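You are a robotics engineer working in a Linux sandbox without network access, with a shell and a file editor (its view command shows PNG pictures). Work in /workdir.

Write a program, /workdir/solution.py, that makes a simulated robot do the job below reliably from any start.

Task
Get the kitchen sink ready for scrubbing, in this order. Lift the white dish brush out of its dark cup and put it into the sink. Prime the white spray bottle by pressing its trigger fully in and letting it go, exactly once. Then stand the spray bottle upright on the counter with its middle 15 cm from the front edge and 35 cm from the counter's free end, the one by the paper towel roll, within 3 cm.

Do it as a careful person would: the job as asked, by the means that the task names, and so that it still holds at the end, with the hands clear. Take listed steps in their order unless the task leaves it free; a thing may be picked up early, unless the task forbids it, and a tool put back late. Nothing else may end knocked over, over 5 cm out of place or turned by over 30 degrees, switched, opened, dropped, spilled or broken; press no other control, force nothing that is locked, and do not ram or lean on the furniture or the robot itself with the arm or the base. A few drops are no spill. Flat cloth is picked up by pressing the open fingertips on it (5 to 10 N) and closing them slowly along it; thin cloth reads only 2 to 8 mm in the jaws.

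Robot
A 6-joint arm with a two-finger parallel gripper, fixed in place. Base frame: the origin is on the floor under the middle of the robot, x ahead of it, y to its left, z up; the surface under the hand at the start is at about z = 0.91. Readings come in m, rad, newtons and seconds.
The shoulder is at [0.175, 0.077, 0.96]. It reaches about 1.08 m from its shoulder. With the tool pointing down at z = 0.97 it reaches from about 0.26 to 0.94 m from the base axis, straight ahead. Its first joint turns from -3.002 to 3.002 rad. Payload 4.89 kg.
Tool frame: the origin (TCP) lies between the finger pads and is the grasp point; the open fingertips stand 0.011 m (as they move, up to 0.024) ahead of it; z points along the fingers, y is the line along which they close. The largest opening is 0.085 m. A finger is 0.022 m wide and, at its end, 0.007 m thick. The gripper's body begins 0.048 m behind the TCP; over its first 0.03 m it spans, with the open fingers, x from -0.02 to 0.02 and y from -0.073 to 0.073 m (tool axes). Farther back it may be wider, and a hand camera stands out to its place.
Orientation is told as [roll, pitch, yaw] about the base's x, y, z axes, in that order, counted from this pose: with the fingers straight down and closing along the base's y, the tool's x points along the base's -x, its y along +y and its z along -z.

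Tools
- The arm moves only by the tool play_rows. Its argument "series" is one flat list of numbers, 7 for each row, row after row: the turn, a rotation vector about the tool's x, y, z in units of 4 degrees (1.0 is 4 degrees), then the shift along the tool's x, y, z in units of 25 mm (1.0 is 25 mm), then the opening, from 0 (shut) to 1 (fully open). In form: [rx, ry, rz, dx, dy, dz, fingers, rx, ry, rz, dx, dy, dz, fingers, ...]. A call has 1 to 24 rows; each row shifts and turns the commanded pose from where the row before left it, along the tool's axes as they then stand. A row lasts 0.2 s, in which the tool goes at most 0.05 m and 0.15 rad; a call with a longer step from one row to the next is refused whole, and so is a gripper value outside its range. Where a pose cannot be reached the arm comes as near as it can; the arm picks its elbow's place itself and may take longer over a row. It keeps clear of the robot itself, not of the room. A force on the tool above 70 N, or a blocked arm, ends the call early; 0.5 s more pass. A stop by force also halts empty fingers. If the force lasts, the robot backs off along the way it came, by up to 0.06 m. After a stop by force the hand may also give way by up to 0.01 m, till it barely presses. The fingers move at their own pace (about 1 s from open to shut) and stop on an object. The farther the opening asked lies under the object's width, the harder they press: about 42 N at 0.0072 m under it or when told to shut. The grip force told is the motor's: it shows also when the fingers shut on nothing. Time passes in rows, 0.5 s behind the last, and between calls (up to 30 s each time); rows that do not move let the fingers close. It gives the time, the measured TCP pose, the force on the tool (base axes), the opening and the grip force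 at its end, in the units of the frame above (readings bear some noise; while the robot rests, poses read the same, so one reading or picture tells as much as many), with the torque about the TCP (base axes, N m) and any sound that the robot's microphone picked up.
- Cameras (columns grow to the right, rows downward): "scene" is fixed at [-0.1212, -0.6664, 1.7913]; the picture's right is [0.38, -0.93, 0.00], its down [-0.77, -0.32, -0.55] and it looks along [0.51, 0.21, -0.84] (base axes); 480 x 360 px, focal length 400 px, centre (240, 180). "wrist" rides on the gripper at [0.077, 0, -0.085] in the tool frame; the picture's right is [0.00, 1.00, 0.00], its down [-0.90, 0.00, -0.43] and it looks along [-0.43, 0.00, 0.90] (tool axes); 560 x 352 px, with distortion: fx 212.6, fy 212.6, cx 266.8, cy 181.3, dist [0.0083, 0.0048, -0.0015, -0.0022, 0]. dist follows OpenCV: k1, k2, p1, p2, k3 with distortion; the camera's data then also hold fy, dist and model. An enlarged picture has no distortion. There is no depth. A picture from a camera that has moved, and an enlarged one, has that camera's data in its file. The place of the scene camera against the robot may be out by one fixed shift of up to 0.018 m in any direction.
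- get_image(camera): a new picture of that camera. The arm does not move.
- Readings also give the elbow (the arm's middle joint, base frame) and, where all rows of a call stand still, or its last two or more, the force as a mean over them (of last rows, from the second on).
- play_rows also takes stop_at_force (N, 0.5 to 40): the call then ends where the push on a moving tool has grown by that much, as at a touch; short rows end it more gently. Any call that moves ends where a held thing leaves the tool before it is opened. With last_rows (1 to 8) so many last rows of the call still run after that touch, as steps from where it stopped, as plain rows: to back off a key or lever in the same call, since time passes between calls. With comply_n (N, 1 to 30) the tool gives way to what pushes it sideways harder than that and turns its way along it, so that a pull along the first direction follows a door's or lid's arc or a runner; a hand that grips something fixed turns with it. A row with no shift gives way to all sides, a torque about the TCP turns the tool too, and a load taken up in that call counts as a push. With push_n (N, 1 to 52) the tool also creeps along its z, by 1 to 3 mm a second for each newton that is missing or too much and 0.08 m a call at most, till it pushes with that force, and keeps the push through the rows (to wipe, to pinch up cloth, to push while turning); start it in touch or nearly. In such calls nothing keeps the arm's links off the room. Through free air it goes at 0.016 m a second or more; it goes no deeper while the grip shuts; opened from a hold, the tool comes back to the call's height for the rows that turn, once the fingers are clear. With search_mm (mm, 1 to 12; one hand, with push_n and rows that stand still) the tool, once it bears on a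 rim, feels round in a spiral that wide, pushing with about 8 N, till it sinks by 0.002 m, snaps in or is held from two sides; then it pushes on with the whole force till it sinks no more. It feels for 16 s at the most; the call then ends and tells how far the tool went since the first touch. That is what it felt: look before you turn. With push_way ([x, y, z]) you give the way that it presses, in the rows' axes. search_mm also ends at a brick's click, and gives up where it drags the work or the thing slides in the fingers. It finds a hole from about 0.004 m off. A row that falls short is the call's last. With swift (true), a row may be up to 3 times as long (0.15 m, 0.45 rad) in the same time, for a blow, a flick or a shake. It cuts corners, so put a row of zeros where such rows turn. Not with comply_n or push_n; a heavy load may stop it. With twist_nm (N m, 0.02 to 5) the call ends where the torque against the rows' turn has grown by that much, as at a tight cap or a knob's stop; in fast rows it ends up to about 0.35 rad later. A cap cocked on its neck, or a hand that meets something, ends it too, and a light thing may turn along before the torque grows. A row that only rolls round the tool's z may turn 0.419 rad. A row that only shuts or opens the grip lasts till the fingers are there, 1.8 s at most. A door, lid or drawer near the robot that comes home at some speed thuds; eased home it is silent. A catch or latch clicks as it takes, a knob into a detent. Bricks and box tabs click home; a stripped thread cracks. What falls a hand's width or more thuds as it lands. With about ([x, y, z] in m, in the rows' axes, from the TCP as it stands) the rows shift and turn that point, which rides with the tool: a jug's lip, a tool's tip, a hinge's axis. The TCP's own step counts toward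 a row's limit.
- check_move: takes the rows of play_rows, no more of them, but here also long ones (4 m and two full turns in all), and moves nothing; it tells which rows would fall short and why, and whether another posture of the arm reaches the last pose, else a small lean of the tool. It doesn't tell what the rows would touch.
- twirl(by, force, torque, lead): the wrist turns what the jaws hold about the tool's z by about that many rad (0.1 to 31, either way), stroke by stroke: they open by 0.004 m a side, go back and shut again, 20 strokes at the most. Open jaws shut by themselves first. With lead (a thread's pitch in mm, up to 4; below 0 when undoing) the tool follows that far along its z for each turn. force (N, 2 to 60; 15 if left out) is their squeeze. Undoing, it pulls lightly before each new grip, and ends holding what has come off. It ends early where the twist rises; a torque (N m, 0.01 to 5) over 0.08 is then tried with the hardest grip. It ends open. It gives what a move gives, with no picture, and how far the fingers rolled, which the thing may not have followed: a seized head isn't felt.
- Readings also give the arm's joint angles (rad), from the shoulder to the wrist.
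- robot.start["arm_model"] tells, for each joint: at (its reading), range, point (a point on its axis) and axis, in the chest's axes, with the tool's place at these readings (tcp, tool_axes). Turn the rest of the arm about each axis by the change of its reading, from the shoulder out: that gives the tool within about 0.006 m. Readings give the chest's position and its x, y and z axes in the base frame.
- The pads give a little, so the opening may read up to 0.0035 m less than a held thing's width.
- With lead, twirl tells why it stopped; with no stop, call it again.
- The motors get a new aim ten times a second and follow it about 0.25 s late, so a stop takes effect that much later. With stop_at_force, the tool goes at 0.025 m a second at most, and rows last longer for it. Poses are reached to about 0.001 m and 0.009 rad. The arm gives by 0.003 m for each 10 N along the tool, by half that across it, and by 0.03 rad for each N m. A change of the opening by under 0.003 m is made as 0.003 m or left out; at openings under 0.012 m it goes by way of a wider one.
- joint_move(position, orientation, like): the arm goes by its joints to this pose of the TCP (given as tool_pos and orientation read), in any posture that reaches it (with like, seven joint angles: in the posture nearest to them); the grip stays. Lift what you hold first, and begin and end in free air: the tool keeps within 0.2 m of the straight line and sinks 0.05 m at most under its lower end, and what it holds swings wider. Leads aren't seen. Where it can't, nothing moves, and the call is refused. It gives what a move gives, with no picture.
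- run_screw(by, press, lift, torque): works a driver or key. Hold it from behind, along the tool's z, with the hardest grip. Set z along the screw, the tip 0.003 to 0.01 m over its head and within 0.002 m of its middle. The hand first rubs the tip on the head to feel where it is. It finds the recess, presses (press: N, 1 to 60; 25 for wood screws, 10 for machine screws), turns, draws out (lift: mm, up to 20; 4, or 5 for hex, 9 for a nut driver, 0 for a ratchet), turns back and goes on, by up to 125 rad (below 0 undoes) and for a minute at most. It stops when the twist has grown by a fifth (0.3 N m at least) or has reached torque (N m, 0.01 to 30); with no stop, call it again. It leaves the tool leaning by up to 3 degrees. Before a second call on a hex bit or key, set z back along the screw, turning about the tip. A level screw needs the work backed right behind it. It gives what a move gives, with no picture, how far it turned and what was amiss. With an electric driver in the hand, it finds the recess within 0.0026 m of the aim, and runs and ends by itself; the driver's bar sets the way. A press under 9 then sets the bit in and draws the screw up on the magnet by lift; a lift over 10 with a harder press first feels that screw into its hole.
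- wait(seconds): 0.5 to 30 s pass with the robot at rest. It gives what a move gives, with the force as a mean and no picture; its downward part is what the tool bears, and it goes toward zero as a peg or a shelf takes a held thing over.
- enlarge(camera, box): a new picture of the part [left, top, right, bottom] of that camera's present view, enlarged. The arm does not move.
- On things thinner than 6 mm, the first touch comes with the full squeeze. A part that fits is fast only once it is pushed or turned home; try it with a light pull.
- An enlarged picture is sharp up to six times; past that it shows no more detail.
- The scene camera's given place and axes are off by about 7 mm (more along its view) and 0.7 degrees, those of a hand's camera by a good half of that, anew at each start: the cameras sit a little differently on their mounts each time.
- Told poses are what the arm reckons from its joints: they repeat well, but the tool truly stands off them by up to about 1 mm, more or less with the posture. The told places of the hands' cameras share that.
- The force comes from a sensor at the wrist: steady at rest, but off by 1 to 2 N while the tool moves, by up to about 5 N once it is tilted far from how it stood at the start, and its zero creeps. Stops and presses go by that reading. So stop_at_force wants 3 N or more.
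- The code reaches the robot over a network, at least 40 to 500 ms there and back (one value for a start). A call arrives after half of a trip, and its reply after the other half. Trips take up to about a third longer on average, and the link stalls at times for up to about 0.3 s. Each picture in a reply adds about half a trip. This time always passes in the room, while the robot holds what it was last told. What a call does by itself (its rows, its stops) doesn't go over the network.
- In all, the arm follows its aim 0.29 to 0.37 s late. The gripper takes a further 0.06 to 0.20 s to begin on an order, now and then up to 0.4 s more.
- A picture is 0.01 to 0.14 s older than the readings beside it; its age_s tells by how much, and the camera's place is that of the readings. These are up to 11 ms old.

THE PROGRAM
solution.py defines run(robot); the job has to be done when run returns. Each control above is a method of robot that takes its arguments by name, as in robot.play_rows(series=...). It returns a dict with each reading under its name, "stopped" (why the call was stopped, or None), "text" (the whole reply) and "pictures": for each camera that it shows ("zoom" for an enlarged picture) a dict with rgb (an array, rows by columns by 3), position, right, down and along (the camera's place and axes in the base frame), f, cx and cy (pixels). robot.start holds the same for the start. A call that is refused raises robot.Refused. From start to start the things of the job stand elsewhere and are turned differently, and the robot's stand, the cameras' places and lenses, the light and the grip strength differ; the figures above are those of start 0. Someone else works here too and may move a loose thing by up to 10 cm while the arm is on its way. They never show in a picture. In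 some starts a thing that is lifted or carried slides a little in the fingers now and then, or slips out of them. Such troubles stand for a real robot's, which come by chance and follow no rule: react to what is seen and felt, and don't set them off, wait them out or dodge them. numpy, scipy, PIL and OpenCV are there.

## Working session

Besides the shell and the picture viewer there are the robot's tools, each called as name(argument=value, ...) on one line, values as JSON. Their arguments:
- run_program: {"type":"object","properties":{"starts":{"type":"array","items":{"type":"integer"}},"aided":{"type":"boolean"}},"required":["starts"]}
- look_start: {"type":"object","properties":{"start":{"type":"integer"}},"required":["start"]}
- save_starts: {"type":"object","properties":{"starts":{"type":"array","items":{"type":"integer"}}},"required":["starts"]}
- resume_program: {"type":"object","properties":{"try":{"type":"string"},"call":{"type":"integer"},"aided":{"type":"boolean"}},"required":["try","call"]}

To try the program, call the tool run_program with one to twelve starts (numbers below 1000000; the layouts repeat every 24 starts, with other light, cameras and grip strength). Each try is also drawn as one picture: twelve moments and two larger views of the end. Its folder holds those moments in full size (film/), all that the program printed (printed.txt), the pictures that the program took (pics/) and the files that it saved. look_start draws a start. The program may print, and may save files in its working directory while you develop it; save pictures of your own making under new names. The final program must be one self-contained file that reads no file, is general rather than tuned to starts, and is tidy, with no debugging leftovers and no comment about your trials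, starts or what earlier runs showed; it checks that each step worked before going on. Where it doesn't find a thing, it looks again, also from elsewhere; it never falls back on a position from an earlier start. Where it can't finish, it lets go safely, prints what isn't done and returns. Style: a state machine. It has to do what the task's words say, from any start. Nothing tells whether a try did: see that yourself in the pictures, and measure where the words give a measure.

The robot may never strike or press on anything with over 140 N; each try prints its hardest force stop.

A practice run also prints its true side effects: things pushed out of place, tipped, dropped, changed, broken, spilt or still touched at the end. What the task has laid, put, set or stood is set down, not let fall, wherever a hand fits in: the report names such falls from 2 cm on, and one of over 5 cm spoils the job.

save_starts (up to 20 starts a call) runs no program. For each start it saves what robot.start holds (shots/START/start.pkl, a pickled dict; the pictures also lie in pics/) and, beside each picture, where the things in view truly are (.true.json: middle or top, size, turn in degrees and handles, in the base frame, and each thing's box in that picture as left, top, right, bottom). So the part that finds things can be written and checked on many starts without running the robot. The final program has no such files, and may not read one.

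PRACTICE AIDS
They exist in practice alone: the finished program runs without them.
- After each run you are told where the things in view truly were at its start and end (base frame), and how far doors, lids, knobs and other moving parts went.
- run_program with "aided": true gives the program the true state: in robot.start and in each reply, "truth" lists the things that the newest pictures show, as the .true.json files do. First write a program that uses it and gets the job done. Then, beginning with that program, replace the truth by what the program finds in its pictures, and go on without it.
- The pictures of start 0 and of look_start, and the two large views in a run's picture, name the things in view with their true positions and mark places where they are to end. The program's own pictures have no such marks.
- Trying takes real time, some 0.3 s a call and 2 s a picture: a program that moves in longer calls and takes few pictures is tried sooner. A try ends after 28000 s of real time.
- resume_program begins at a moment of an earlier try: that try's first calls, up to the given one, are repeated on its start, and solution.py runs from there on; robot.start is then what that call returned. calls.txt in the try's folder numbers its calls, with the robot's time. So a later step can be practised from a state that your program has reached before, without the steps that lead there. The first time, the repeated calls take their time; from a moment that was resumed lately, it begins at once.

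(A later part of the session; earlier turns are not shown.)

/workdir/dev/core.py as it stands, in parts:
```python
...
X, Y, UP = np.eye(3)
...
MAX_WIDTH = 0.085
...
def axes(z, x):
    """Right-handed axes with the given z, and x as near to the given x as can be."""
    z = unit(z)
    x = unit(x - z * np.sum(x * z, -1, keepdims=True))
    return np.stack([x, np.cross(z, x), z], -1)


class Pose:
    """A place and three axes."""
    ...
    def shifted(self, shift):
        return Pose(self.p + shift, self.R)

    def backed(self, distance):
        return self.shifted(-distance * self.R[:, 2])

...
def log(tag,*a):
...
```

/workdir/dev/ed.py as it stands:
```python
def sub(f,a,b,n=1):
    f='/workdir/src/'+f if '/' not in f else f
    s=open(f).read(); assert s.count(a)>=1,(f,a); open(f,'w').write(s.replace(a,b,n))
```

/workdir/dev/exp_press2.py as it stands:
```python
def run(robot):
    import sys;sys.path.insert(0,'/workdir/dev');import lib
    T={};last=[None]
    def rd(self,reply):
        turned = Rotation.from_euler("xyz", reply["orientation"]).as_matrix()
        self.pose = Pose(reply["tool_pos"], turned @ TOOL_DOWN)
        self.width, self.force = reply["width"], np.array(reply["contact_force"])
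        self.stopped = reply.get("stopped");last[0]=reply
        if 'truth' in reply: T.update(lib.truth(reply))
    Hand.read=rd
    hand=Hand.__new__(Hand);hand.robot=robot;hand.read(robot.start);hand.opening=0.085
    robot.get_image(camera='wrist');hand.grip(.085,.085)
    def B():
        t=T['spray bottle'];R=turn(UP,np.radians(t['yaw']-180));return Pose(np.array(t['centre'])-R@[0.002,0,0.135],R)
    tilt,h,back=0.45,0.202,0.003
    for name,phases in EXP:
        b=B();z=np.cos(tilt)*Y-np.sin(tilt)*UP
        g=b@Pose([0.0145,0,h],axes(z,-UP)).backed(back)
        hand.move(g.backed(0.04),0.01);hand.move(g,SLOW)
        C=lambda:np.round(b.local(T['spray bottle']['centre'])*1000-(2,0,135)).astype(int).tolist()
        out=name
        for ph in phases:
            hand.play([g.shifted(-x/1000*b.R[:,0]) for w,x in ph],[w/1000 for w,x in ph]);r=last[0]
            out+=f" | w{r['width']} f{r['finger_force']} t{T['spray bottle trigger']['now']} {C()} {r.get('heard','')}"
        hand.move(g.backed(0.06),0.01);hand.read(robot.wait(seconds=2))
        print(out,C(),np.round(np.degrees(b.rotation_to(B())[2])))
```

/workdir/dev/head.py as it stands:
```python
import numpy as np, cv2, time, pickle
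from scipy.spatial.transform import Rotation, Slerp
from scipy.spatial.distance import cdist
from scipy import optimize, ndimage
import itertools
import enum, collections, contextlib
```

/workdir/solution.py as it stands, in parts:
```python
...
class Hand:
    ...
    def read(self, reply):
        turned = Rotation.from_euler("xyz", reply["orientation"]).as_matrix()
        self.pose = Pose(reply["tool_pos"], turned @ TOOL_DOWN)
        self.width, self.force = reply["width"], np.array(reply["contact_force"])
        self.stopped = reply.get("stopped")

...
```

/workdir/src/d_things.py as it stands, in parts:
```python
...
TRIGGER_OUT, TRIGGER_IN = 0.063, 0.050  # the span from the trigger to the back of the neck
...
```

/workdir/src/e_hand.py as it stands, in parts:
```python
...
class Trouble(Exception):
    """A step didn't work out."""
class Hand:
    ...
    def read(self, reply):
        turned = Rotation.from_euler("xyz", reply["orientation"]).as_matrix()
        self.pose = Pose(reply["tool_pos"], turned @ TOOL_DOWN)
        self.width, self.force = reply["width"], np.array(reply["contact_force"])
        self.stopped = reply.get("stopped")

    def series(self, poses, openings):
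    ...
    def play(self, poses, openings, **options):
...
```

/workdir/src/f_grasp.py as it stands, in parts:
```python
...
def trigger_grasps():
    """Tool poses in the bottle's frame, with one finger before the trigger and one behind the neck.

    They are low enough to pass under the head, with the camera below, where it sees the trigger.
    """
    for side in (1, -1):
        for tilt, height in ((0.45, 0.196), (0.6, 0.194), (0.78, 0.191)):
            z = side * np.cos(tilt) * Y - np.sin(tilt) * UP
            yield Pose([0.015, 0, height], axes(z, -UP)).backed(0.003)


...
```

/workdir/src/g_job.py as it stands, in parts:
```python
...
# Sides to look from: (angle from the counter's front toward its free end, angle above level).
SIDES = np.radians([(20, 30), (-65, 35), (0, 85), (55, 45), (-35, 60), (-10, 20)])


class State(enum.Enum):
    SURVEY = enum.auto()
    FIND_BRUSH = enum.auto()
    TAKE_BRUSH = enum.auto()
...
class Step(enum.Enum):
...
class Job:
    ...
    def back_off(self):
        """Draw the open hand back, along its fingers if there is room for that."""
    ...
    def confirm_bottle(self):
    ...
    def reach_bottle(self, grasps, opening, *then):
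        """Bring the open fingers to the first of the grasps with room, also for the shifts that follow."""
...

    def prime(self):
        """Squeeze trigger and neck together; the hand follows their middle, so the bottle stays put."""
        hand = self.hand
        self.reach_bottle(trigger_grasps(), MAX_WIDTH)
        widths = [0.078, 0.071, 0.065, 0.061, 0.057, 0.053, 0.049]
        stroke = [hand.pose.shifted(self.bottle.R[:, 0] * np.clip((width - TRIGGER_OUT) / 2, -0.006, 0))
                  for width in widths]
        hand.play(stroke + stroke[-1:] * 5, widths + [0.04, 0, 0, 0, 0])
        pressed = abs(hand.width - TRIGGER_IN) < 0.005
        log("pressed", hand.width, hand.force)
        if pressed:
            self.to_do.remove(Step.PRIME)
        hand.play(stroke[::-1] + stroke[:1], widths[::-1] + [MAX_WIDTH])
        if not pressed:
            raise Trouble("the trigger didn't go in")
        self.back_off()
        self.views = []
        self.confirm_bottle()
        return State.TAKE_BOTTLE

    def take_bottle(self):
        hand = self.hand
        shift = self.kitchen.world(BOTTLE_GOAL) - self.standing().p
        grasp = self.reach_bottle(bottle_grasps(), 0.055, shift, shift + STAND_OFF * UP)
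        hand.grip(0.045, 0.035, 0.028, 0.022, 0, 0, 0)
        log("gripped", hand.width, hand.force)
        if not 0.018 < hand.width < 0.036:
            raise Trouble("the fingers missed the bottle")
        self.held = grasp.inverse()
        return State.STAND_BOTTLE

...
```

```bash
cd /workdir && cat src/c_see.py src/d_things.py
```

```text
# ---------------------------------------------------------------- pictures

class Camera:
    """Where a camera is and how it draws."""

    def __init__(self, picture):
        self.pose = Pose(picture["position"],
                         np.column_stack([picture[k] for k in ("right", "down", "along")]))
        self.focal = np.array([picture["f"], picture.get("fy", picture["f"])], float)
        self.centre = np.array([picture["cx"], picture["cy"]], float)
        self.dist = np.array(picture.get("dist", np.zeros(5)), float)
        self.size = np.array(picture["rgb"].shape[1::-1])

    def project(self, points):
        local = self.pose.local(points)
        flat = np.clip(local[..., :2] / np.maximum(local[..., 2:], 1e-4), -4, 4)
        x, y = flat[..., 0], flat[..., 1]
        k1, k2, p1, p2, k3 = self.dist
        r2 = np.minimum(x * x + y * y, 4)
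        gain = 1 + r2 * (k1 + r2 * (k2 + r2 * k3))
        bent = np.stack([x * gain + 2 * p1 * x * y + p2 * (r2 + 2 * x * x),
                         y * gain + 2 * p2 * x * y + p1 * (r2 + 2 * y * y)], -1)
        return bent * self.focal + self.centre

    def ray(self, pixel):
        flat = cv2.undistortPoints(((pixel - self.centre) / self.focal).reshape(1, 1, 2),
                                   np.eye(3), self.dist).ravel()
        return unit(self.pose.R @ np.r_[flat, 1])

    def outline(self, centre, radius):
        """Pixels round a ball, or None if it isn't in front of the camera."""
        way = centre - self.pose.p
        distance = np.linalg.norm(way)
        if distance < 1.2 * radius or way @ self.pose.R[:, 2] < 0.5 * radius:
            return None
        across = axes(way, self.pose.R[:, 0] + 0.01 * self.pose.R[:, 1])
        spread = radius / np.sqrt(1 - (radius / distance) ** 2)
        return self.project(centre + spread * ring(12) @ across.T)

    def window(self, centre, radius):
        """The picture's box (low and high corner) that shows a ball, or None."""
        outline = self.outline(centre, radius)
        if outline is None:
            return None
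        low = np.maximum(outline.min(0), 0).astype(int)
        high = np.minimum(outline.max(0), self.size).astype(int)
        return (low, high) if (high - low).min() >= 8 else None

    def at_height(self, ray, z):
        """Where a ray comes down to a height, or None."""
        reach = (z - self.pose.p[2]) / ray[2] if abs(ray[2]) > 0.1 else -1
        return self.pose.p + reach * ray if reach > 0 else None


class View(Camera):
    """A picture, with its colour masks and the part of it that the robot leaves open."""

    def __init__(self, picture, robot_balls):
        super().__init__(picture)
        rgb = cv2.GaussianBlur(picture["rgb"].astype(np.float32), (0, 0), 0.8) + 4
        self.light = np.log(rgb.mean(2))
        hidden = np.zeros(self.light.shape, np.uint8)
        for ball in robot_balls:
            outline = self.outline(ball[:3], ball[3] + 0.003)
            if outline is not None:
                cv2.fillConvexPoly(hidden, cv2.convexHull(outline.astype(np.int32)), 1)
        self.open = 1 - hidden
        red, blue = tints(rgb)
        soft_red, soft_blue = tints(cv2.GaussianBlur(rgb, (0, 0), 0.9))
        self.masks = {
            "orange": (red > 0.58) & (blue < -0.33) & (rgb[..., 0] > 45),
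            "purple": ((soft_red > 0.03) & (soft_blue > 0.11) & (soft_red < soft_blue + 0.2)
                       & (rgb[..., 2] > 16)),
            "green": (red < -0.48) & (blue < -0.5) & (rgb[..., 1] > 35),
            "black": (rgb.mean(2) < 26) & (hidden == 0)}

    def sample(self, points):
        """Log brightness at a grid of points in space, and whether each is in sight."""
        pixels = self.project(points).astype(np.float32)
        light = cv2.remap(self.light, pixels, None, cv2.INTER_LINEAR, borderMode=cv2.BORDER_REPLICATE)
        return light, cv2.remap(self.open, pixels, None, cv2.INTER_NEAREST) > 0

    def blobs(self, colour, count=4):
        """The largest patches of a colour, as rays through their middles."""
        joined = cv2.morphologyEx(self.masks[colour].astype(np.uint8), cv2.MORPH_CLOSE, np.ones((3, 3)))
        _, _, stats, middles = cv2.connectedComponentsWithStats(joined)
        areas = stats[1:, cv2.CC_STAT_AREA]
        return [self.ray(middles[i + 1]) for i in np.argsort(-areas)[:count] if areas[i] >= 10]


def tints(rgb):
    """Log red and log blue against green, less the cast of the picture's pale parts."""
    tint = np.log(rgb[..., ::2] / rgb[..., 1:2])
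    pale = (rgb[..., 1] >= np.percentile(rgb[..., 1], 70)) & (np.abs(tint).max(2) < 0.3)
    cast = np.median(tint[pale], axis=0) if pale.any() else 0.0
    return np.moveaxis(tint - cast, 2, 0)


def ring(count):
    return heading(np.arange(count) * 2 * np.pi / count)


def crossing(view_a, ray_a, view_b, ray_b):
    """The point where two rays come nearest, and how far they miss each other."""
    reach = np.linalg.lstsq(np.c_[ray_a, -ray_b], view_b.pose.p - view_a.pose.p, rcond=None)[0]
    a, b = view_a.pose.p + reach[0] * ray_a, view_b.pose.p + reach[1] * ray_b
    return (a + b) / 2, np.linalg.norm(a - b) if reach.min() > 0.03 else np.inf


def improve(score, pose, steps, tries=300):
    """Shift and turn a pose to raise its score; steps are x, y, z and turns about them, 0 to hold."""
    steps = np.asarray(steps, float)
    free = np.flatnonzero(steps)

    def moved(x):
        change = np.zeros(6)
        change[free] = x * steps[free]
        return Pose(pose.p + change[:3], Rotation.from_rotvec(change[3:]).as_matrix() @ pose.R)

    simplex = np.vstack([np.zeros(len(free)), np.eye(len(free))])
    found = optimize.minimize(lambda x: -score(moved(x)), simplex[0], method="Nelder-Mead",
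                              options=dict(initial_simplex=simplex, maxfev=tries, xatol=0.02, fatol=2e-3))
    return moved(found.x), -found.fun


# ---------------------------------------------------------------- finding the counter

def edge(a, b, bright_side):
    """Points along a line on the counter, each with the direction to its brighter side."""
    count = int(np.linalg.norm(np.subtract(b, a)) / 0.01)
    return np.c_[np.linspace(a, b, count), np.zeros(count), np.tile([*bright_side, 0], (count, 1))]


EDGES = {
    "front": edge((0, -0.01), (0, -0.75), (1, 0)),
    "end": edge((0.01, 0), (0.40, 0), (0, -1)),
    "rim": np.vstack([
        edge((RIM[0, 0] + 0.03, RIM[1, 1]), (RIM[1, 0] - 0.03, RIM[1, 1]), (0, 1)),
        edge((RIM[0, 0] + 0.03, RIM[0, 1]), (RIM[1, 0] - 0.03, RIM[0, 1]), (0, -1)),
        edge((RIM[0, 0], RIM[0, 1] + 0.03), (RIM[0, 0], RIM[1, 1] - 0.03), (-1, 0))])}
ALL_EDGES = np.vstack(list(EDGES.values()))


def edge_contrast(view, kitchen, edges, spread):
    """For each edge point, from -1 to 1: is the counter's side the brighter? 0 where unseen."""
    sides = np.stack([edges[:, :3] + spread * edges[:, 3:], edges[:, :3] - spread * edges[:, 3:]])
    light, seen = view.sample(kitchen.world(sides))
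    return np.tanh((light[0] - light[1]) / 0.3) * seen.all(0)


def refine_kitchen(views, kitchen):
    middle = Pose([0.15, -0.4, 0], np.eye(3))
    pose = kitchen @ middle
    for spreads in ((0.008, 0.016, 0.024), (0.003, 0.006, 0.009), (0.002, 0.004)):
        def score(trial):
            return sum(edge_contrast(view, trial @ middle.inverse(), ALL_EDGES, spread).mean()
                       for view in views for spread in spreads)
        pose, _ = improve(score, pose, np.array([1, 1, 0, 0, 0, 2.5]) * spreads[0])
    return pose @ middle.inverse()


def edges_seen(views, kitchen):
    """For each edge, the length of it that the best of the views confirms."""
    return {name: max((edge_contrast(view, kitchen, edges, 0.007) > 0.4).sum() for view in views) * 0.01
            for name, edges in EDGES.items()}


def find_kitchen(views):
    """Search every place and turn of the counter's edges and the sink's rim, seen from above."""
    cell, span, half = 0.01, 190, 70
    ticks = np.arange(-span, span + 1) * cell
    plane = np.dstack([*np.meshgrid(ticks, ticks), np.full((len(ticks),) * 2, COUNTER_HEIGHT)])
    slopes = np.zeros((*plane.shape[:2], 2), np.float32)
    for view in views:
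        light, seen = view.sample(plane)
        slope = np.dstack([cv2.Sobel(light, cv2.CV_32F, *d, scale=0.25) for d in ((1, 0), (0, 1))])
        slope /= np.hypot(np.linalg.norm(slope, axis=2, keepdims=True), 0.3)
        slopes += slope * cv2.erode(seen.astype(np.uint8), np.ones((3, 3)))[..., None]
    slopes = cv2.GaussianBlur(slopes, (0, 0), 0.8)
    middle = np.array([0.2, -0.5, 0])
    spots = plane[half:-half, half:-half]
    found = []
    for angle in np.radians(np.arange(0, 360, 2)):
        R = turn(UP, angle)
        template = np.zeros((2 * half + 1, 2 * half + 1, 2), np.float32)
        cells = np.rint((ALL_EDGES[:, :3] - middle) @ R.T / cell).astype(int) + half
        np.add.at(template, (cells[:, 1], cells[:, 0]), (ALL_EDGES[:, 3:] @ R.T)[:, :2])
        match = cv2.matchTemplate(slopes, template, cv2.TM_CCORR)
        match[spots @ R[:, 0] < middle[0] + 0.15] = -1  # the robot stands in front of the counter
        best = np.unravel_index(match.argmax(), match.shape)
        found.append((match[best], Pose(spots[best] - R @ middle, R)))
    return refine_kitchen(views, max(found, key=lambda f: f[0])[1])



# ---------------------------------------------------------------- the hand camera's true place

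def pad_edges(side):
    """The edges of an open finger's pad that the hand camera sees, in the tool frame."""
    inner, outer, half, tip, root = side * MAX_WIDTH / 2, side * 0.049, 0.011, 0.0105, -0.0265
    lines = [((half, inner, root), (half, inner, tip), side * Y + X),  # round its lit flank
             ((half, outer, root), (half, outer, -0.005), -side * Y),
             ((half, inner, root), (half, outer, root), UP),
             ((half, inner, tip), (-half, inner, tip), UP),            # round its dark face
             ((-half, inner, tip), (-half, inner, root), -X)]
    return np.vstack([np.c_[np.linspace(a, b, 10)[1:-1], np.tile(bright, (8, 1))] for a, b, bright in lines])


def mount_error(view, tool):
    """How far the hand camera sits from its told place, in the tool frame; the fingers must be open."""
    edges = np.vstack([pad_edges(-1), pad_edges(1)])
    grid = np.array(list(itertools.product(np.arange(-8, 9), repeat=3)))
    error = np.zeros(3)
    for step, spread in ((0.002, 0.0018), (0.0003, 0.001)):
        errors = error + step * grid
        light = [view.sample(tool.world(edges[:, :3] + offset * edges[:, 3:] - errors[:, None]))[0]
                 for offset in (spread, -spread)]
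        contrast = np.tanh((light[0] - light[1]) / 0.8).mean(1)
        error = errors[contrast.argmax()]
    return error if contrast.max() > 0.5 else np.zeros(3)

# ---------------------------------------------------------------- finding the things

WHITE, TINTED, EITHER = 1, 2, 3  # the colours of a thing's parts


def lathe(*levels):
    """A convex part from level ellipses, each given as (z, radius along x, radius along y)."""
    return np.vstack([ring(16) * (a, b, 0) + UP * z for z, a, b in levels])


def slab(half_width, *corners):
    """A convex part from its side outline, given as (x, z) corners."""
    return np.array([(x, side * half_width, z) for x, z in corners for side in (-1, 1)])


# The bottle's frame: origin in the middle of its base, x toward the nozzle, z up.
BOTTLE_PARTS = [
    (lathe((0.0, 0.056, 0.032), (0.08, 0.056, 0.032)), EITHER),  # the label has some orange
    (lathe((0.085, 0.052, 0.028), (0.115, 0.044, 0.025), (0.17, 0.018, 0.017)), WHITE),
    (lathe((0.17, 0.013, 0.013), (0.208, 0.013, 0.013)), WHITE),
    (lathe((0.208, 0.016, 0.016), (0.2255, 0.016, 0.016)), TINTED),  # collar
    (lathe((0.2255, 0.01, 0.01), (0.238, 0.01, 0.01)), TINTED),
    (slab(0.012, (-0.02, 0.263), (-0.032, 0.256), (-0.04, 0.229), (-0.035, 0.225), (-0.014, 0.235)), WHITE),
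    (slab(0.012, (-0.024, 0.263), (0.012, 0.267), (0.012, 0.238), (-0.018, 0.235)), WHITE),
    (slab(0.012, (0.012, 0.267), (0.043, 0.268), (0.043, 0.249), (0.012, 0.238)), WHITE),
    (slab(0.0075, (0.043, 0.2515), (0.043, 0.2645), (0.055, 0.2645), (0.055, 0.2515)), TINTED),  # nozzle
    (slab(0.0065, (0.033, 0.244), (0.039, 0.245), (0.045, 0.2195), (0.041, 0.222)), TINTED),  # trigger
    (slab(0.0065, (0.041, 0.222), (0.045, 0.2195), (0.042, 0.201), (0.0395, 0.201)), TINTED)]
BOTTLE_HEAD = np.array([0.02, 0.0, 0.23])
BOTTLE = np.vstack([*(ball_row((x, 0, 0.03), (x, 0, 0.10), 0.031, 3) for x in (-0.025, 0, 0.025)),
                    ball_row((-0.028, 0, 0.24), (0.046, 0, 0.256), 0.02, 5),
                    [(0, 0, 0.135, 0.034), (0, 0, 0.16, 0.022), (0, 0, 0.19, 0.018), (0, 0, 0.215, 0.02),
                     (0.042, 0, 0.225, 0.014), (0.042, 0, 0.205, 0.012)]])
TRIGGER_OUT, TRIGGER_IN = 0.063, 0.050  # the span from the trigger to the back of the neck

# The brush's frame: origin in the middle of its head, x out of the bristles, the handle toward -z.
FACING_X = np.array([[0.0, 0, 1], [0, 1, 0], [-1, 0, 0]])
BRUSH_PARTS = [(lathe((0.0, 0.028, 0.028), (0.0185, 0.027, 0.027)) @ FACING_X.T, TINTED),
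               (lathe((-0.011, 0.034, 0.034), (0.0, 0.034, 0.034)) @ FACING_X.T, WHITE)]
HANDLE_WAY = unit([-0.228, 0.0, -0.974])
HANDLE_RADIUS = 0.0085
WHITE_END, BRUSH_END = 0.103, 0.212


def on_handle(distance):
    """The point on the handle's axis at this distance from where it leaves the head."""
    return np.array([-0.007, 0.0, -0.025]) + np.multiply.outer(distance, HANDLE_WAY)


BRUSH = np.vstack([np.c_[(ring(8) * 0.024 - 0.005 * UP) @ FACING_X.T, np.full(8, 0.011)],
                   np.c_[(ring(6) * 0.017 + 0.008 * UP) @ FACING_X.T, np.full(6, 0.013)],
                   ball_row(on_handle(0.01), on_handle(BRUSH_END - 0.008), 0.01, 12)])

CUP_HEIGHT, SOAP_CAP = 0.10, 0.238
CUP = ball_row((0, 0, 0.025), (0, 0, 0.075), 0.042, 3)
SOAP = np.vstack([ball_row((0, 0, 0.04), (0, 0, 0.15), 0.047, 4),
                  ball_row((0, 0, 0.20), (0, 0, SOAP_CAP), 0.025, 2)])


class Silhouette:
    """Scores a thing's pose by how its tinted parts cover their colour in the views."""

    def __init__(self, views, parts, colour, centre, radius, shade_limit=3):
        """Black may be a shaded tinted part, up to shade_limit times the area that shows its colour."""
        self.shade_limit = shade_limit
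        self.points = np.vstack([points for points, _ in parts])
        self.splits = np.cumsum([len(points) for points, _ in parts])[:-1]
        self.middles = np.array([points.mean(0) for points, _ in parts])
        self.kinds = [kind for _, kind in parts]
        self.crops = []
        for view in views:
            window = view.window(centre, radius)
            if window is not None:
                low, high = window
                stride = int((high - low).max() // 220) + 1
                part = np.s_[low[1]:high[1]:stride, low[0]:high[0]:stride]
                seen = view.masks[colour][part]
                shade = view.masks["black"][part] & ~seen & (colour == "purple")  # its shaded side
                self.crops.append((view, low, stride, seen, shade, view.open[part] > 0))

    def scores(self, pose):
        """For each view, the share of pixels on which the model and the picture agree."""
        points, middles = pose.world(self.points), pose.world(self.middles)
        scores = []
        for view, low, stride, seen, shade, in_sight in self.crops:
            corners = np.split(((view.project(points) - low) * (16 / stride)).astype(np.int32), self.splits)
            drawn = np.zeros(seen.shape, np.uint8)
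            for i in np.argsort(-np.linalg.norm(middles - view.pose.p, axis=1)):
                cv2.fillConvexPoly(drawn, cv2.convexHull(corners[i]), self.kinds[i], cv2.LINE_8, 4)
            tinted = drawn == TINTED
            agreed = np.count_nonzero(tinted & seen)
            agreed += min(0.8 * np.count_nonzero(tinted & shade), self.shade_limit * (agreed + 1))
            present = tinted & in_sight | seen & (drawn != EITHER) | shade & (drawn == WHITE)
            scores.append(agreed / (np.count_nonzero(present) + 5))
        return np.array(scores or [0.0])

    def score(self, pose):
        return self.scores(pose).mean()


def fit_bottle(views, guess):
    """Refine the pose of the bottle, standing on the counter; returns it with its score."""
    match = Silhouette(views, BOTTLE_PARTS, "orange", guess.world(BOTTLE_HEAD), 0.075)
    pose, score = Pose([*guess.p[:2], COUNTER_HEIGHT], guess.R), 0.0
    steps = np.array([0.003, 0.003, 0.003 * (len(views) > 1), 0, 0, 0.08])  # one view tells no height
    for scale in (2.0, 0.7):
        pose, score = improve(match.score, pose, scale * steps)
    return pose, score


def over_counter(kitchen, point, margin=0.03):
    x, y, _ = kitchen.local(point)
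    return -margin < x < 0.6 and RIM[0, 1] < y < margin


def find_bottle(views, kitchen):
    """The upright bottle, by its orange collar, trigger and nozzle; returns pose and score."""
    guesses = []
    for view in views:
        for ray in view.blobs("orange"):
            spot = view.at_height(ray, COUNTER_HEIGHT + BOTTLE_HEAD[2])
            if spot is None or not over_counter(kitchen, spot):
                continue
            match = Silhouette(views, BOTTLE_PARTS, "orange", spot, 0.085)
            for angle in np.arange(12) * np.pi / 6:
                for ahead in (0.0, 0.02, 0.045):
                    R = turn(UP, angle)
                    pose = Pose(spot - R @ (ahead, 0, BOTTLE_HEAD[2]), R)
                    guesses.append((match.score(pose), pose))
    guesses.sort(key=lambda g: -g[0])
    return max((fit_bottle(views, pose) for _, pose in guesses[:4]), key=lambda f: f[1], default=(None, 0.0))


def handle_score(views, brush):
    """Is there a pale bar with two edges where the handle should be, and a dark grip beyond it?"""
    white = brush.world(on_handle(np.linspace(0.02, WHITE_END - 0.006, 12)))
    black = brush.world(on_handle(np.linspace(WHITE_END + 0.006, BRUSH_END - 0.01, 12)))
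    line = np.vstack([white, black])
    offsets = np.array([-1.6, -0.5, 0, 0.5, 1.6])[:, None, None] * HANDLE_RADIUS
    total = 0.0
    for view in views:
        rays, to_head = unit(line - view.pose.p), brush.p - view.pose.p
        light, seen = view.sample(line + offsets * unit(np.cross(brush.R @ HANDLE_WAY, rays)))
        beside_head = np.linalg.norm(np.cross(rays, to_head), axis=1) > 0.03
        dark = np.clip((np.log(70) - light[1:4].mean(0)) / 0.6, 0, 1)
        steps = np.tanh(np.stack([light[1] - light[0], light[3] - light[4]]) / 0.3)
        pale_bar = (1 - dark) * (0.3 + 0.7 * np.abs(steps).mean(0))
        dark_bar = dark * (0.5 - 0.5 * np.minimum(steps, 0).mean(0))
        total += np.where(seen[2] & beside_head, np.r_[pale_bar[:12], dark_bar[12:]], 0.3).mean()
    return total / len(views)


def in_bowl(kitchen, point, margin=0.0):
    flat = kitchen.local(point)[:2]
    return bool(((flat > BOWL[0] + margin) & (flat < BOWL[1] - margin)).all())


def ground(kitchen, point):
    """The height of the top that lies under a point."""
    return COUNTER_HEIGHT + SINK_FLOOR * in_bowl(kitchen, point)


def unrest(brush, kitchen):
    """How far the brush is from resting on its head or on its tail."""
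    head, tail = (p[2] - ground(kitchen, p) for p in (brush.p, brush.world(on_handle(BRUSH_END))))
    return max(0, min(head - 0.05, tail - 0.04)) + max(0, -min(head, tail))


def fit_brush(views, guess, kitchen):
    """Refine the brush's pose by its bristles and its handle; returns it with its score."""
    match = Silhouette(views, BRUSH_PARTS, "purple", guess.p, 0.06)
    pose, score = guess, 0.0
    for scale in (1.0, 0.3):
        pose, score = improve(lambda b: match.score(b) + handle_score(views, b) - 5 * unrest(b, kitchen),
                              pose, np.array([0.004, 0.004, 0.004, 0.05, 0.05, 0.05]) * scale)
    return pose, score


def brush_at(views, spot, kitchen):
    """The best pose of a brush whose bristles are near this spot, with its score."""
    match = Silhouette(views, BRUSH_PARTS, "purple", spot, 0.06)
    faces = [heading(a) * np.cos(b) + UP * np.sin(b)
             for a in np.arange(8) * np.pi / 4 for b in (-1.2, -0.5, 0, 0.5, 1.2)]
    guesses = [Pose(spot - 0.012 * face, axes(face, UP) @ FACING_X.T) for face in faces]
    found = []
    for guess in sorted(guesses, key=match.score)[-6:]:
        head, _ = improve(match.score, guess, [0.005, 0.005, 0.005, 0.2, 0.2, 0.2], tries=200)
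        rolled = [Pose(head.p, turn(head.R[:, 0], a) @ head.R) for a in np.radians(np.arange(0, 360, 3))]
        best = max(rolled, key=lambda b: handle_score(views, b) - 5 * unrest(b, kitchen))
        found.append(fit_brush(views, best, kitchen))
    return max(found, key=lambda f: f[1])


def lying_brush(yaw, roll):
    """The brush with head and tail both on the level z = 0, its head over the origin."""
    way = heading(yaw)
    R = turn(way, roll) @ axes(way, UP) @ axes(HANDLE_WAY, X).T
    head, tail = np.vstack([points for points, _ in BRUSH_PARTS]), on_handle(BRUSH_END)
    for _ in range(3):
        excess = tail @ R[2] - HANDLE_RADIUS - (head @ R[2]).min()
        R = turn(np.cross(UP, way), excess / np.linalg.norm(tail)) @ R
    return Pose(-UP * (head @ R[2]).min(), R)


LYING_BRUSHES = [lying_brush(yaw, roll)
                 for yaw, roll in itertools.product(np.radians(np.arange(0, 360, 15)), repeat=2)]


def brush_near(views, guess, kitchen):
    """The best pose of a brush that lies about where it is guessed, but may have rolled."""
    way = guess.R @ HANDLE_WAY
    yaw, spot = np.arctan2(way[1], way[0]), np.r_[guess.p[:2], ground(kitchen, guess.p)]
    aside = np.cross(UP, heading(yaw))
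    guesses = [lying_brush(yaw + swing, roll).shifted(spot + shift * aside)
               for swing in np.arange(-4, 5) * 0.06 for roll in np.arange(6) * np.pi / 3
               for shift in np.arange(-6, 7) * 0.008]
    guesses.sort(key=lambda g: -handle_score(views, g))
    return max((fit_brush(views, g, kitchen) for g in guesses[:8]), key=lambda f: f[1])


def crossings(views, colour, kitchen):
    """Spots over the counter where rays to this colour meet, the best first."""
    spots = []
    for a, b in itertools.combinations(views, 2):
        for ray_a, ray_b in itertools.product(a.blobs(colour), b.blobs(colour)):
            spot, miss = crossing(a, ray_a, b, ray_b)
            if (miss < 0.04 and ray_a @ ray_b < 0.99 and over_counter(kitchen, spot)
                    and SINK_FLOOR - 0.03 < spot[2] - COUNTER_HEIGHT < 0.3):
                spots.append((miss, spot))
    return [spot for _, spot in sorted(spots, key=lambda s: s[0])]
```

```bash
cd /workdir && cat > /tmp/exp.txt <<'EOF'
RP=[(78,0),(71,0),(65,0),(61,1),(57,3),(53,5),(49,6.5),(40,6.5),(0,6.5),(0,6.5),(0,6.5)]
RQ=[(76,0),(68,0),(65,0.5),(59,2),(53,4.5),(45,6),(0,6),(0,6),(0,6)]
L1=[(66,3),(66,1),(66,0),(70,0),(75,0),(85,0)]
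L2=[(0,5),(66,2),(66,0),(66,0),(70,0),(75,0),(85,0)]
L3=[(66,6),(66,4),(66,2),(66,0),(66,0),(70,0),(75,0),(85,0)]
EXP=[('R1',[RP,L1]),('R2',[RP,L2]),('R3',[RP,L3]),('Q1',[RQ,L1]),('Q2',[RQ,L2]),('Q3',[RQ,L3])]*2
EOF
(cat dev/head.py src/[a-e]_*.py; cat /tmp/exp.txt; cat dev/exp_press2.py) > solution.py; python3 -c "import ast;ast.parse(open('solution.py').read())"
```

```text
(no output)
```

resume_program(try="runs/022_start14", call=43, aided=true)

```text
start 14: the program ran to its end; ended at 254 s after 74 calls; force stops 0; side effects: none; picture: runs/028_start14/film.png
truly, at the start (base frame, m): dish brush middle [0.359, -0.648, 1.044], turned -146.0 degrees; kitchen sink middle [0.096, -0.866, 0.826], turned -45.0 degrees; spray bottle trigger middle [0.366, -0.402, 1.135], turned to -0.0 degrees (shut 0.0, open 20.0); spray bottle middle [0.392, -0.376, 1.045], turned 45.0 degrees; kitchen counter top [0.361, -0.417, 0.91], turned -45.0 degrees; paper towel roll middle [0.594, -0.493, 1.058], turned -45.0 degrees; paprika jar middle [0.696, -0.525, 1.25], turned -97.0 degrees; cumin jar middle [0.649, -0.572, 1.25], turned -133.0 degrees; paper towel stand middle [0.591, -0.491, 1.075], turned 155.0 degrees; oregano jar middle [0.602, -0.619, 1.25], turned -166.0 degrees; dish soap bottle middle [0.508, -0.607, 1.035], turned -75.0 degrees; turmeric jar middle [0.556, -0.665, 1.25], turned -156.0 degrees
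truly, at the end (base frame, m): dish brush middle [0.054, -0.805, 0.771], turned 121.0 degrees; kitchen sink middle [0.096, -0.866, 0.826], turned -45.0 degrees; spray bottle trigger middle [0.353, -0.408, 1.135], turned to -0.0 degrees (shut 0.0, open 20.0); spray bottle middle [0.381, -0.385, 1.045], turned 40.0 degrees; kitchen counter top [0.361, -0.417, 0.91], turned -45.0 degrees; paper towel roll middle [0.594, -0.493, 1.058], turned -45.0 degrees; dish soap bottle middle [0.508, -0.607, 1.035], turned -75.0 degrees; paper towel stand middle [0.591, -0.491, 1.075], turned 155.0 degrees; brush cup middle [0.399, -0.671, 0.96], turned -45.0 degrees; oregano jar middle [0.602, -0.619, 1.25], turned -166.0 degrees; top counter drawer middle [0.408, -0.471, 0.766], slid to 0.0 (shut 0.0, open 0.359); cumin jar middle [0.649, -0.572, 1.25], turned -133.0 degrees; turmeric jar middle [0.556, -0.665, 1.25], turned -156.0 degrees; paprika jar middle [0.696, -0.525, 1.25], turned -97.0 degrees; cinnamon jar middle [0.509, -0.712, 1.25], turned -145.0 degrees; thyme jar middle [0.462, -0.759, 1.25], turned -103.0 degrees
truly, parts that move: spray bottle trigger turns from 0 (shut) to 20 (open) degrees: -0 at the start, -0 to 20 on the way, -0 at the end; top counter drawer slides from 0 (shut) to 359 (open) mm: 0 at the start, 0 to 0 on the way, 0 at the end
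R1 | w0.0504 f23.8 t20.0 [1, 2, 0] click | w0.0852 f0.1 t-0.0 [2, 1, 0]  [2, 1, 0] 0.0
R2 | w0.0512 f24.8 t20.0 [0, 1, 0] click | w0.0848 f0.1 t-0.0 [2, -1, 0]  [2, -1, 0] -1.0
R3 | w0.0508 f25.2 t20.0 [0, 1, 0] click | w0.0852 f0.0 t-0.0 [1, -1, 0]  [1, -1, 0] 0.0
Q1 | w0.0512 f25.0 t20.0 [-1, 2, 0] click | w0.0852 f0.1 t-0.0 [1, 1, 0]  [1, 1, 0] 0.0
Q2 | w0.0508 f25.8 t20.0 [0, 1, 0] click | w0.0848 f0.0 t-0.0 [1, -1, 0]  [1, -1, 0] -1.0
Q3 | w0.0508 f24.8 t20.0 [1, 2, 0] click | w0.0852 f0.1 t-0.0 [1, 0, 0]  [1, 0, 0] 0.0
R1 | w0.0512 f24.5 t20.0 [-1, 2, 0] click | w0.0852 f0.1 t-0.0 [1, 1, 0]  [1, 1, 0] 0.0
R2 | w0.0516 f25.2 t20.0 [0, 1, 0] click | w0.0852 f0.1 t-0.0 [1, 0, 0]  [1, 0, 0] 0.0
R3 | w0.0516 f24.9 t20.0 [0, 1, 0] click | w0.0852 f0.0 t-0.0 [1, -1, 0]  [1, -1, 0] -1.0
Q1 | w0.0512 f25.1 t20.0 [0, 1, 0] click | w0.0848 f0.0 t-0.0 [1, -1, 0]  [1, -1, 0] -1.0
Q2 | w0.0512 f25.2 t20.0 [0, 1, 0] click | w0.0852 f0.0 t-0.0 [1, 0, 0]  [1, 0, 0] 0.0
Q3 | w0.0512 f25.3 t20.0 [1, 2, 0] click | w0.0852 f0.1 t-0.0 [1, 0, 0]  [1, 0, 0] -1.0
```

```bash
cd /workdir && sed -e 's/for name,phases in EXP:/for name,phases,tilt,h in EXP:/' dev/exp_press2.py > dev/exp_press3.py && cat > /tmp/exp.txt <<'EOF'
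RQ=[(76,0),(68,0),(65,0.5),(59,2),(53,4.5),(45,6),(0,6),(0,6),(0,6)]
L1=[(66,3),(66,1),(66,0),(70,0),(75,0),(85,0)]
EXP=[(f'{t} {h}',[RQ,L1],t,h) for t,h in [(0.45,0.199),(0.45,0.205),(0.45,0.208),(0.6,0.197),(0.6,0.200),(0.6,0.203),(0.6,0.206),(0.78,0.195),(0.78,0.198),(0.78,0.201),(0.78,0.204),(0.45,0.196)]]
EOF
(cat dev/head.py src/[a-e]_*.py; cat /tmp/exp.txt; cat dev/exp_press3.py) > solution.py; python3 -c "import ast;ast.parse(open('solution.py').read())"; grep -h '^grasp' runs/02[12]_start*/log.txt | head -60
```

```text
grasp [0.268,-0.404,0.225]x[0.21,0.06,-0.98]z[0.26,0.96,0.11] 11
grasp [0.158,-0.205,0.196]x[-0.56,0.01,-0.83]z[0.83,-0.02,-0.56] 0.035
grasp [0.162,-0.19,0.254]x[-0.04,-1.0,0.0]z[0.0,0.0,-1.0] 0.035
grasp [0.268,-0.405,0.226]x[-0.18,0.12,0.98]z[0.25,0.97,-0.07] 11
grasp [0.17,-0.211,0.197]x[-0.43,-0.0,-0.9]z[0.9,0.0,-0.43] 0.035
grasp [0.174,-0.197,0.254]x[-0.05,-1.0,0.0]z[0.0,0.0,-1.0] 0.035
grasp [0.164,-0.298,0.254]x[-0.14,-0.99,0.0]z[0.0,0.0,-1.0] 0.035
grasp [0.267,-0.405,0.229]x[0.07,-0.44,-0.9]z[0.3,0.87,-0.4] 6
grasp [0.215,-0.182,0.197]x[-0.43,0.01,-0.9]z[0.9,-0.02,-0.43] 0.035
grasp [0.22,-0.167,0.254]x[-0.05,-0.88,-0.48]z[0.03,0.48,-0.88] 0.029
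grasp [0.267,-0.403,0.226]x[0.22,0.08,-0.97]z[0.25,0.96,0.13] 11
grasp [0.207,-0.203,0.197]x[-0.43,0.01,-0.9]z[0.9,-0.03,-0.43] 0.035
grasp [0.212,-0.19,0.254]x[-0.08,-1.0,0.0]z[0.0,0.0,-1.0] 0.035
grasp [0.267,-0.403,0.224]x[-0.17,0.11,0.98]z[0.26,0.96,-0.06] 10
grasp [0.091,-0.183,0.196]x[-0.56,0.01,-0.83]z[0.83,-0.01,-0.56] 0.035
grasp [0.094,-0.168,0.254]x[-0.05,-1.0,0.0]z[0.0,0.0,-1.0] 0.035
grasp [0.142,-0.34,0.254]x[-0.03,-1.0,0.0]z[0.0,0.0,-1.0] 0.035
grasp [0.266,-0.404,0.228]x[0.09,-0.45,-0.89]z[0.28,0.87,-0.41] 6
grasp [0.18,-0.186,0.197]x[-0.43,0.01,-0.9]z[0.9,-0.02,-0.43] 0.035
grasp [0.168,-0.186,0.197]x[-0.43,0.0,-0.9]z[0.9,-0.01,-0.43] 0.035
grasp [0.163,-0.194,0.197]x[-0.43,0.01,-0.9]z[0.9,-0.03,-0.43] 0.035
grasp [0.15,-0.2,0.197]x[-0.43,-0.01,-0.9]z[0.9,0.03,-0.43] 0.035
grasp [0.153,-0.186,0.254]x[0.0,-1.0,0.0]z[0.0,0.0,-1.0] 0.035
grasp [0.265,-0.403,0.227]x[0.08,-0.45,-0.89]z[0.27,0.87,-0.41] 5
grasp [0.197,-0.187,0.197]x[-0.43,-0.0,-0.9]z[0.9,0.0,-0.43] 0.035
grasp [0.2,-0.173,0.254]x[-0.02,-0.88,-0.48]z[0.01,0.48,-0.88] 0.035
grasp [0.267,-0.405,0.227]x[-0.13,0.27,0.96]z[0.31,0.92,-0.22] 6
grasp [0.14,-0.181,0.197]x[-0.43,-0.01,-0.9]z[0.9,0.01,-0.43] 0.035
grasp [0.127,-0.182,0.197]x[-0.43,0.01,-0.9]z[0.9,-0.01,-0.43] 0.035
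grasp [0.113,-0.185,0.197]x[-0.43,0.02,-0.9]z[0.9,-0.05,-0.43] 0.035
grasp [0.102,-0.185,0.196]x[-0.56,0.02,-0.83]z[0.82,-0.03,-0.56] 0.035
grasp [0.114,-0.199,0.193]x[-0.67,-0.2,-0.71]z[0.68,0.21,-0.7] 0.035
grasp [0.112,-0.183,0.254]x[0.25,-0.97,0.0]z[0.0,0.0,-1.0] 0.035
grasp [0.267,-0.404,0.226]x[-0.17,0.14,0.97]z[0.25,0.96,-0.1] 11
grasp [0.186,-0.182,0.197]x[-0.43,-0.0,-0.9]z[0.9,0.01,-0.43] 0.035
grasp [0.18,-0.189,0.197]x[-0.43,-0.01,-0.9]z[0.9,0.03,-0.43] 0.035
grasp [0.183,-0.174,0.254]x[0.01,-1.0,0.0]z[0.0,0.0,-1.0] 0.035
grasp [0.264,-0.405,0.229]x[-0.26,0.0,0.97]z[0.25,0.97,0.07] 13
grasp [0.182,-0.197,0.197]x[-0.43,0.0,-0.9]z[0.9,-0.0,-0.43] 0.035
grasp [0.188,-0.183,0.254]x[-0.06,-1.0,0.0]z[0.0,0.0,-1.0] 0.035
grasp [0.267,-0.404,0.225]x[-0.22,-0.04,0.98]z[0.24,0.97,0.1] 14
grasp [0.132,-0.212,0.197]x[-0.43,0.01,-0.9]z[0.9,-0.03,-0.43] 0.035
grasp [0.134,-0.234,0.197]x[-0.43,-0.08,-0.9]z[0.89,0.16,-0.43] 0.035
grasp [0.13,-0.26,0.196]x[-0.54,-0.17,-0.83]z[0.79,0.24,-0.56] 0.035
grasp [0.129,-0.244,0.254]x[0.2,-0.98,0.0]z[0.0,0.0,-1.0] 0.035
grasp [0.121,-0.239,0.254]x[0.25,-0.97,0.0]z[0.0,0.0,-1.0] 0.035
grasp [0.128,-0.268,0.254]x[0.26,-0.96,0.0]z[0.0,0.0,-1.0] 0.035
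grasp [0.266,-0.406,0.225]x[-0.24,0.05,0.97]z[0.25,0.97,0.01] 14
grasp [0.134,-0.207,0.197]x[-0.43,0.0,-0.9]z[0.9,-0.0,-0.43] 0.035
grasp [0.138,-0.193,0.254]x[-0.04,-1.0,0.0]z[0.0,0.0,-1.0] 0.035
```

resume_program(try="runs/022_start14", call=43, aided=true)

```text
start 14: the program ran to its end; ended at 254 s after 74 calls; force stops 0; side effects: none; picture: runs/029_start14/film.png
truly, at the start (base frame, m): dish brush middle [0.359, -0.648, 1.044], turned -146.0 degrees; kitchen sink middle [0.096, -0.866, 0.826], turned -45.0 degrees; spray bottle trigger middle [0.366, -0.402, 1.135], turned to -0.0 degrees (shut 0.0, open 20.0); spray bottle middle [0.392, -0.376, 1.045], turned 45.0 degrees; kitchen counter top [0.361, -0.417, 0.91], turned -45.0 degrees; paper towel roll middle [0.594, -0.493, 1.058], turned -45.0 degrees; paprika jar middle [0.696, -0.525, 1.25], turned -97.0 degrees; cumin jar middle [0.649, -0.572, 1.25], turned -133.0 degrees; paper towel stand middle [0.591, -0.491, 1.075], turned 155.0 degrees; oregano jar middle [0.602, -0.619, 1.25], turned -166.0 degrees; dish soap bottle middle [0.508, -0.607, 1.035], turned -75.0 degrees; turmeric jar middle [0.556, -0.665, 1.25], turned -156.0 degrees
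truly, at the end (base frame, m): dish brush middle [0.054, -0.805, 0.771], turned 121.0 degrees; kitchen sink middle [0.096, -0.866, 0.826], turned -45.0 degrees; spray bottle trigger middle [0.361, -0.406, 1.135], turned to -0.0 degrees (shut 0.0, open 20.0); spray bottle middle [0.39, -0.384, 1.045], turned 37.0 degrees; kitchen counter top [0.361, -0.417, 0.91], turned -45.0 degrees; paper towel roll middle [0.594, -0.493, 1.058], turned -45.0 degrees; dish soap bottle middle [0.508, -0.607, 1.035], turned -75.0 degrees; paper towel stand middle [0.591, -0.491, 1.075], turned 155.0 degrees; brush cup middle [0.399, -0.671, 0.96], turned -45.0 degrees; oregano jar middle [0.602, -0.619, 1.25], turned -166.0 degrees; cumin jar middle [0.649, -0.572, 1.25], turned -133.0 degrees; top counter drawer middle [0.408, -0.471, 0.766], slid to 0.0 (shut 0.0, open 0.359); turmeric jar middle [0.556, -0.665, 1.25], turned -156.0 degrees; paprika jar middle [0.696, -0.525, 1.25], turned -97.0 degrees; cinnamon jar middle [0.509, -0.712, 1.25], turned -145.0 degrees; thyme jar middle [0.462, -0.759, 1.25], turned -103.0 degrees
truly, parts that move: spray bottle trigger turns from 0 (shut) to 20 (open) degrees: -0 at the start, -0 to 20 on the way, -0 at the end; top counter drawer slides from 0 (shut) to 359 (open) mm: 0 at the start, 0 to 0 on the way, 0 at the end
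0.45 0.199 | w0.0496 f25.0 t20.0 [1, 2, 0] click | w0.0852 f0.1 t-0.0 [1, -1, 0]  [1, -1, 0] 0.0
0.45 0.205 | w0.0528 f24.9 t20.0 [0, 1, 0] click | w0.0852 f0.0 t-0.0 [-1, 1, 0]  [-1, 1, 0] -2.0
0.45 0.208 | w0.0528 f25.3 t20.0 [-1, 1, 0] click | w0.0852 f0.0 t-0.0 [-5, -1, 0]  [-5, -1, 0] -1.0
0.6 0.197 | w0.0496 f24.4 t20.0 [2, 2, 0] click | w0.0852 f0.0 t-0.0 [2, 1, 0]  [2, 1, 0] 0.0
0.6 0.2 | w0.052 f25.6 t20.0 [-1, 1, 0] click | w0.0848 f0.0 t-0.0 [0, 0, 0]  [0, 0, 0] -1.0
0.6 0.203 | w0.0524 f26.0 t20.0 [0, 0, 0] click | w0.0848 f0.1 t-0.0 [1, -1, 0]  [1, -1, 0] -1.0
0.6 0.206 | w0.0528 f25.2 t20.0 [-1, 1, 0] click | w0.0852 f0.1 t-0.0 [-1, 1, 0]  [-1, 1, 0] -4.0
0.78 0.195 | w0.0308 f25.8 t-0.0 [7, 11, 0] click | w0.0852 f0.0 t-0.0 [3, 10, 0]  [3, 10, 0] 16.0
0.78 0.198 | w0.0528 f25.2 t20.0 [-1, 2, 0] click | w0.0852 f0.1 t-0.0 [0, 0, 0]  [0, 0, 0] -2.0
0.78 0.201 | w0.052 f25.4 t20.0 [-1, 2, 0] click | w0.0852 f0.0 t-0.0 [-1, 1, 0]  [-1, 1, 0] -5.0
0.78 0.204 | w0.0524 f25.5 t20.0 [-1, 2, 0] click | w0.0852 f0.0 t-0.0 [-1, 1, 0]  [-3, -1, 0] -8.0
0.45 0.196 | w0.0424 f25.1 t20.0 [7, 4, 2] click | w0.0852 f0.1 t-0.0 [9, -3, 0]  [9, -3, 0] 0.0
```

```bash
cd /workdir && cat > /tmp/e1.py <<'EOF'
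import sys; sys.path.insert(0,'dev')
from ed import sub
sub('src/f_grasp.py','''    for side in (1, -1):
        for tilt, height in ((0.45, 0.196), (0.6, 0.194), (0.78, 0.191)):
            z = side * np.cos(tilt) * Y - np.sin(tilt) * UP
            yield Pose([0.015, 0, height], axes(z, -UP)).backed(0.003)
''','''    for side, tilt in itertools.product((1, -1), (0.45, 0.6, 0.75)):
        z = side * np.cos(tilt) * Y - np.sin(tilt) * UP
        yield Pose([0.0145, 0, 0.2025], axes(z, -UP)).backed(0.003)
''')
sub('src/e_hand.py','''        self.stopped = reply.get("stopped")
''','''        self.stopped, self.heard = reply.get("stopped"), reply.get("heard") or ""
''')
sub('src/d_things.py','''TRIGGER_OUT, TRIGGER_IN = 0.063, 0.050  # the span from the trigger to the back of the neck
''','''TRIGGER_IN = 0.051  # the span from the pressed trigger to the back of the collar
''')
s=open('src/g_job.py').read()
a=s.index('    def prime(self):');b=s.index('    def take_bottle(self):')
s=s[:a]+'''    def prime(self):
        """Squeeze trigger and collar together; the hand follows their middle, so the bottle stays put."""
        hand = self.hand
        self.reach_bottle(trigger_grasps(), MAX_WIDTH)
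        start, back = hand.pose, -self.bottle.R[:, 0]

        def stroke(rows):
            hand.play([start.shifted(shift * back) for _, shift in rows], [opening for opening, _ in rows])

        stroke(SQUEEZE)
        fully_in = abs(hand.width - TRIGGER_IN) < 0.005
        pressed = fully_in or "click" in hand.heard
        log("pressed", hand.width, hand.force, hand.heard)
        if pressed:  # never a second time
            self.to_do.remove(Step.PRIME)
            if not fully_in:
                print("The trigger clicked, but may not have gone fully in.")
        stroke(LET_OUT)
        log("let out", hand.width, hand.force, hand.heard)
        if not pressed or hand.width < MAX_WIDTH - 0.005:
            raise Trouble("the trigger wasn't let go" if pressed else "the trigger didn't go in")
        self.back_off()
        self.views = []
        self.confirm_bottle()
        return State.TAKE_BOTTLE

'''+s[b:]
s=s.replace('''SIDES = np.radians([(20, 30), (-65, 35), (0, 85), (55, 45), (-35, 60), (-10, 20)])
''','''SIDES = np.radians([(20, 30), (-65, 35), (0, 85), (55, 45), (-35, 60), (-10, 20)])
# The trigger's stroke, as rows of (opening, the hand's shift toward the bottle's back).
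# The fingers never dwell within the stroke, where the trigger would flutter.
SQUEEZE = np.array([(76, 0), (68, 0), (65, 0.5), (59, 2), (53, 4.5), (45, 6), (0, 6), (0, 6), (0, 6)]) / 1000
LET_OUT = np.array([(66, 3), (66, 1), (66, 0), (70, 0), (75, 0), (85, 0), (85, 0)]) / 1000
''')
open('src/g_job.py','w').write(s)
EOF
python3 /tmp/e1.py && sh dev/build.sh && grep -n "TRIGGER_OUT" src/*.py; cat dev/rep.py
```

```text
import sys,glob,re
run=sys.argv[1];pat=sys.argv[2] if len(sys.argv)>2 else '.'
for d in sorted(glob.glob(f'/workdir/runs/{run}_start*'),key=lambda d:int(d.split('start')[1])):
    print('==',d.split('/')[-1])
    for l in open(d+'/log.txt'):
        if not l.startswith('STATE') and re.search(pat,l): print(re.sub(r'x\[.*?\]z\[.*?\]','',l.rstrip()).replace("confirm","c")[:120])
```

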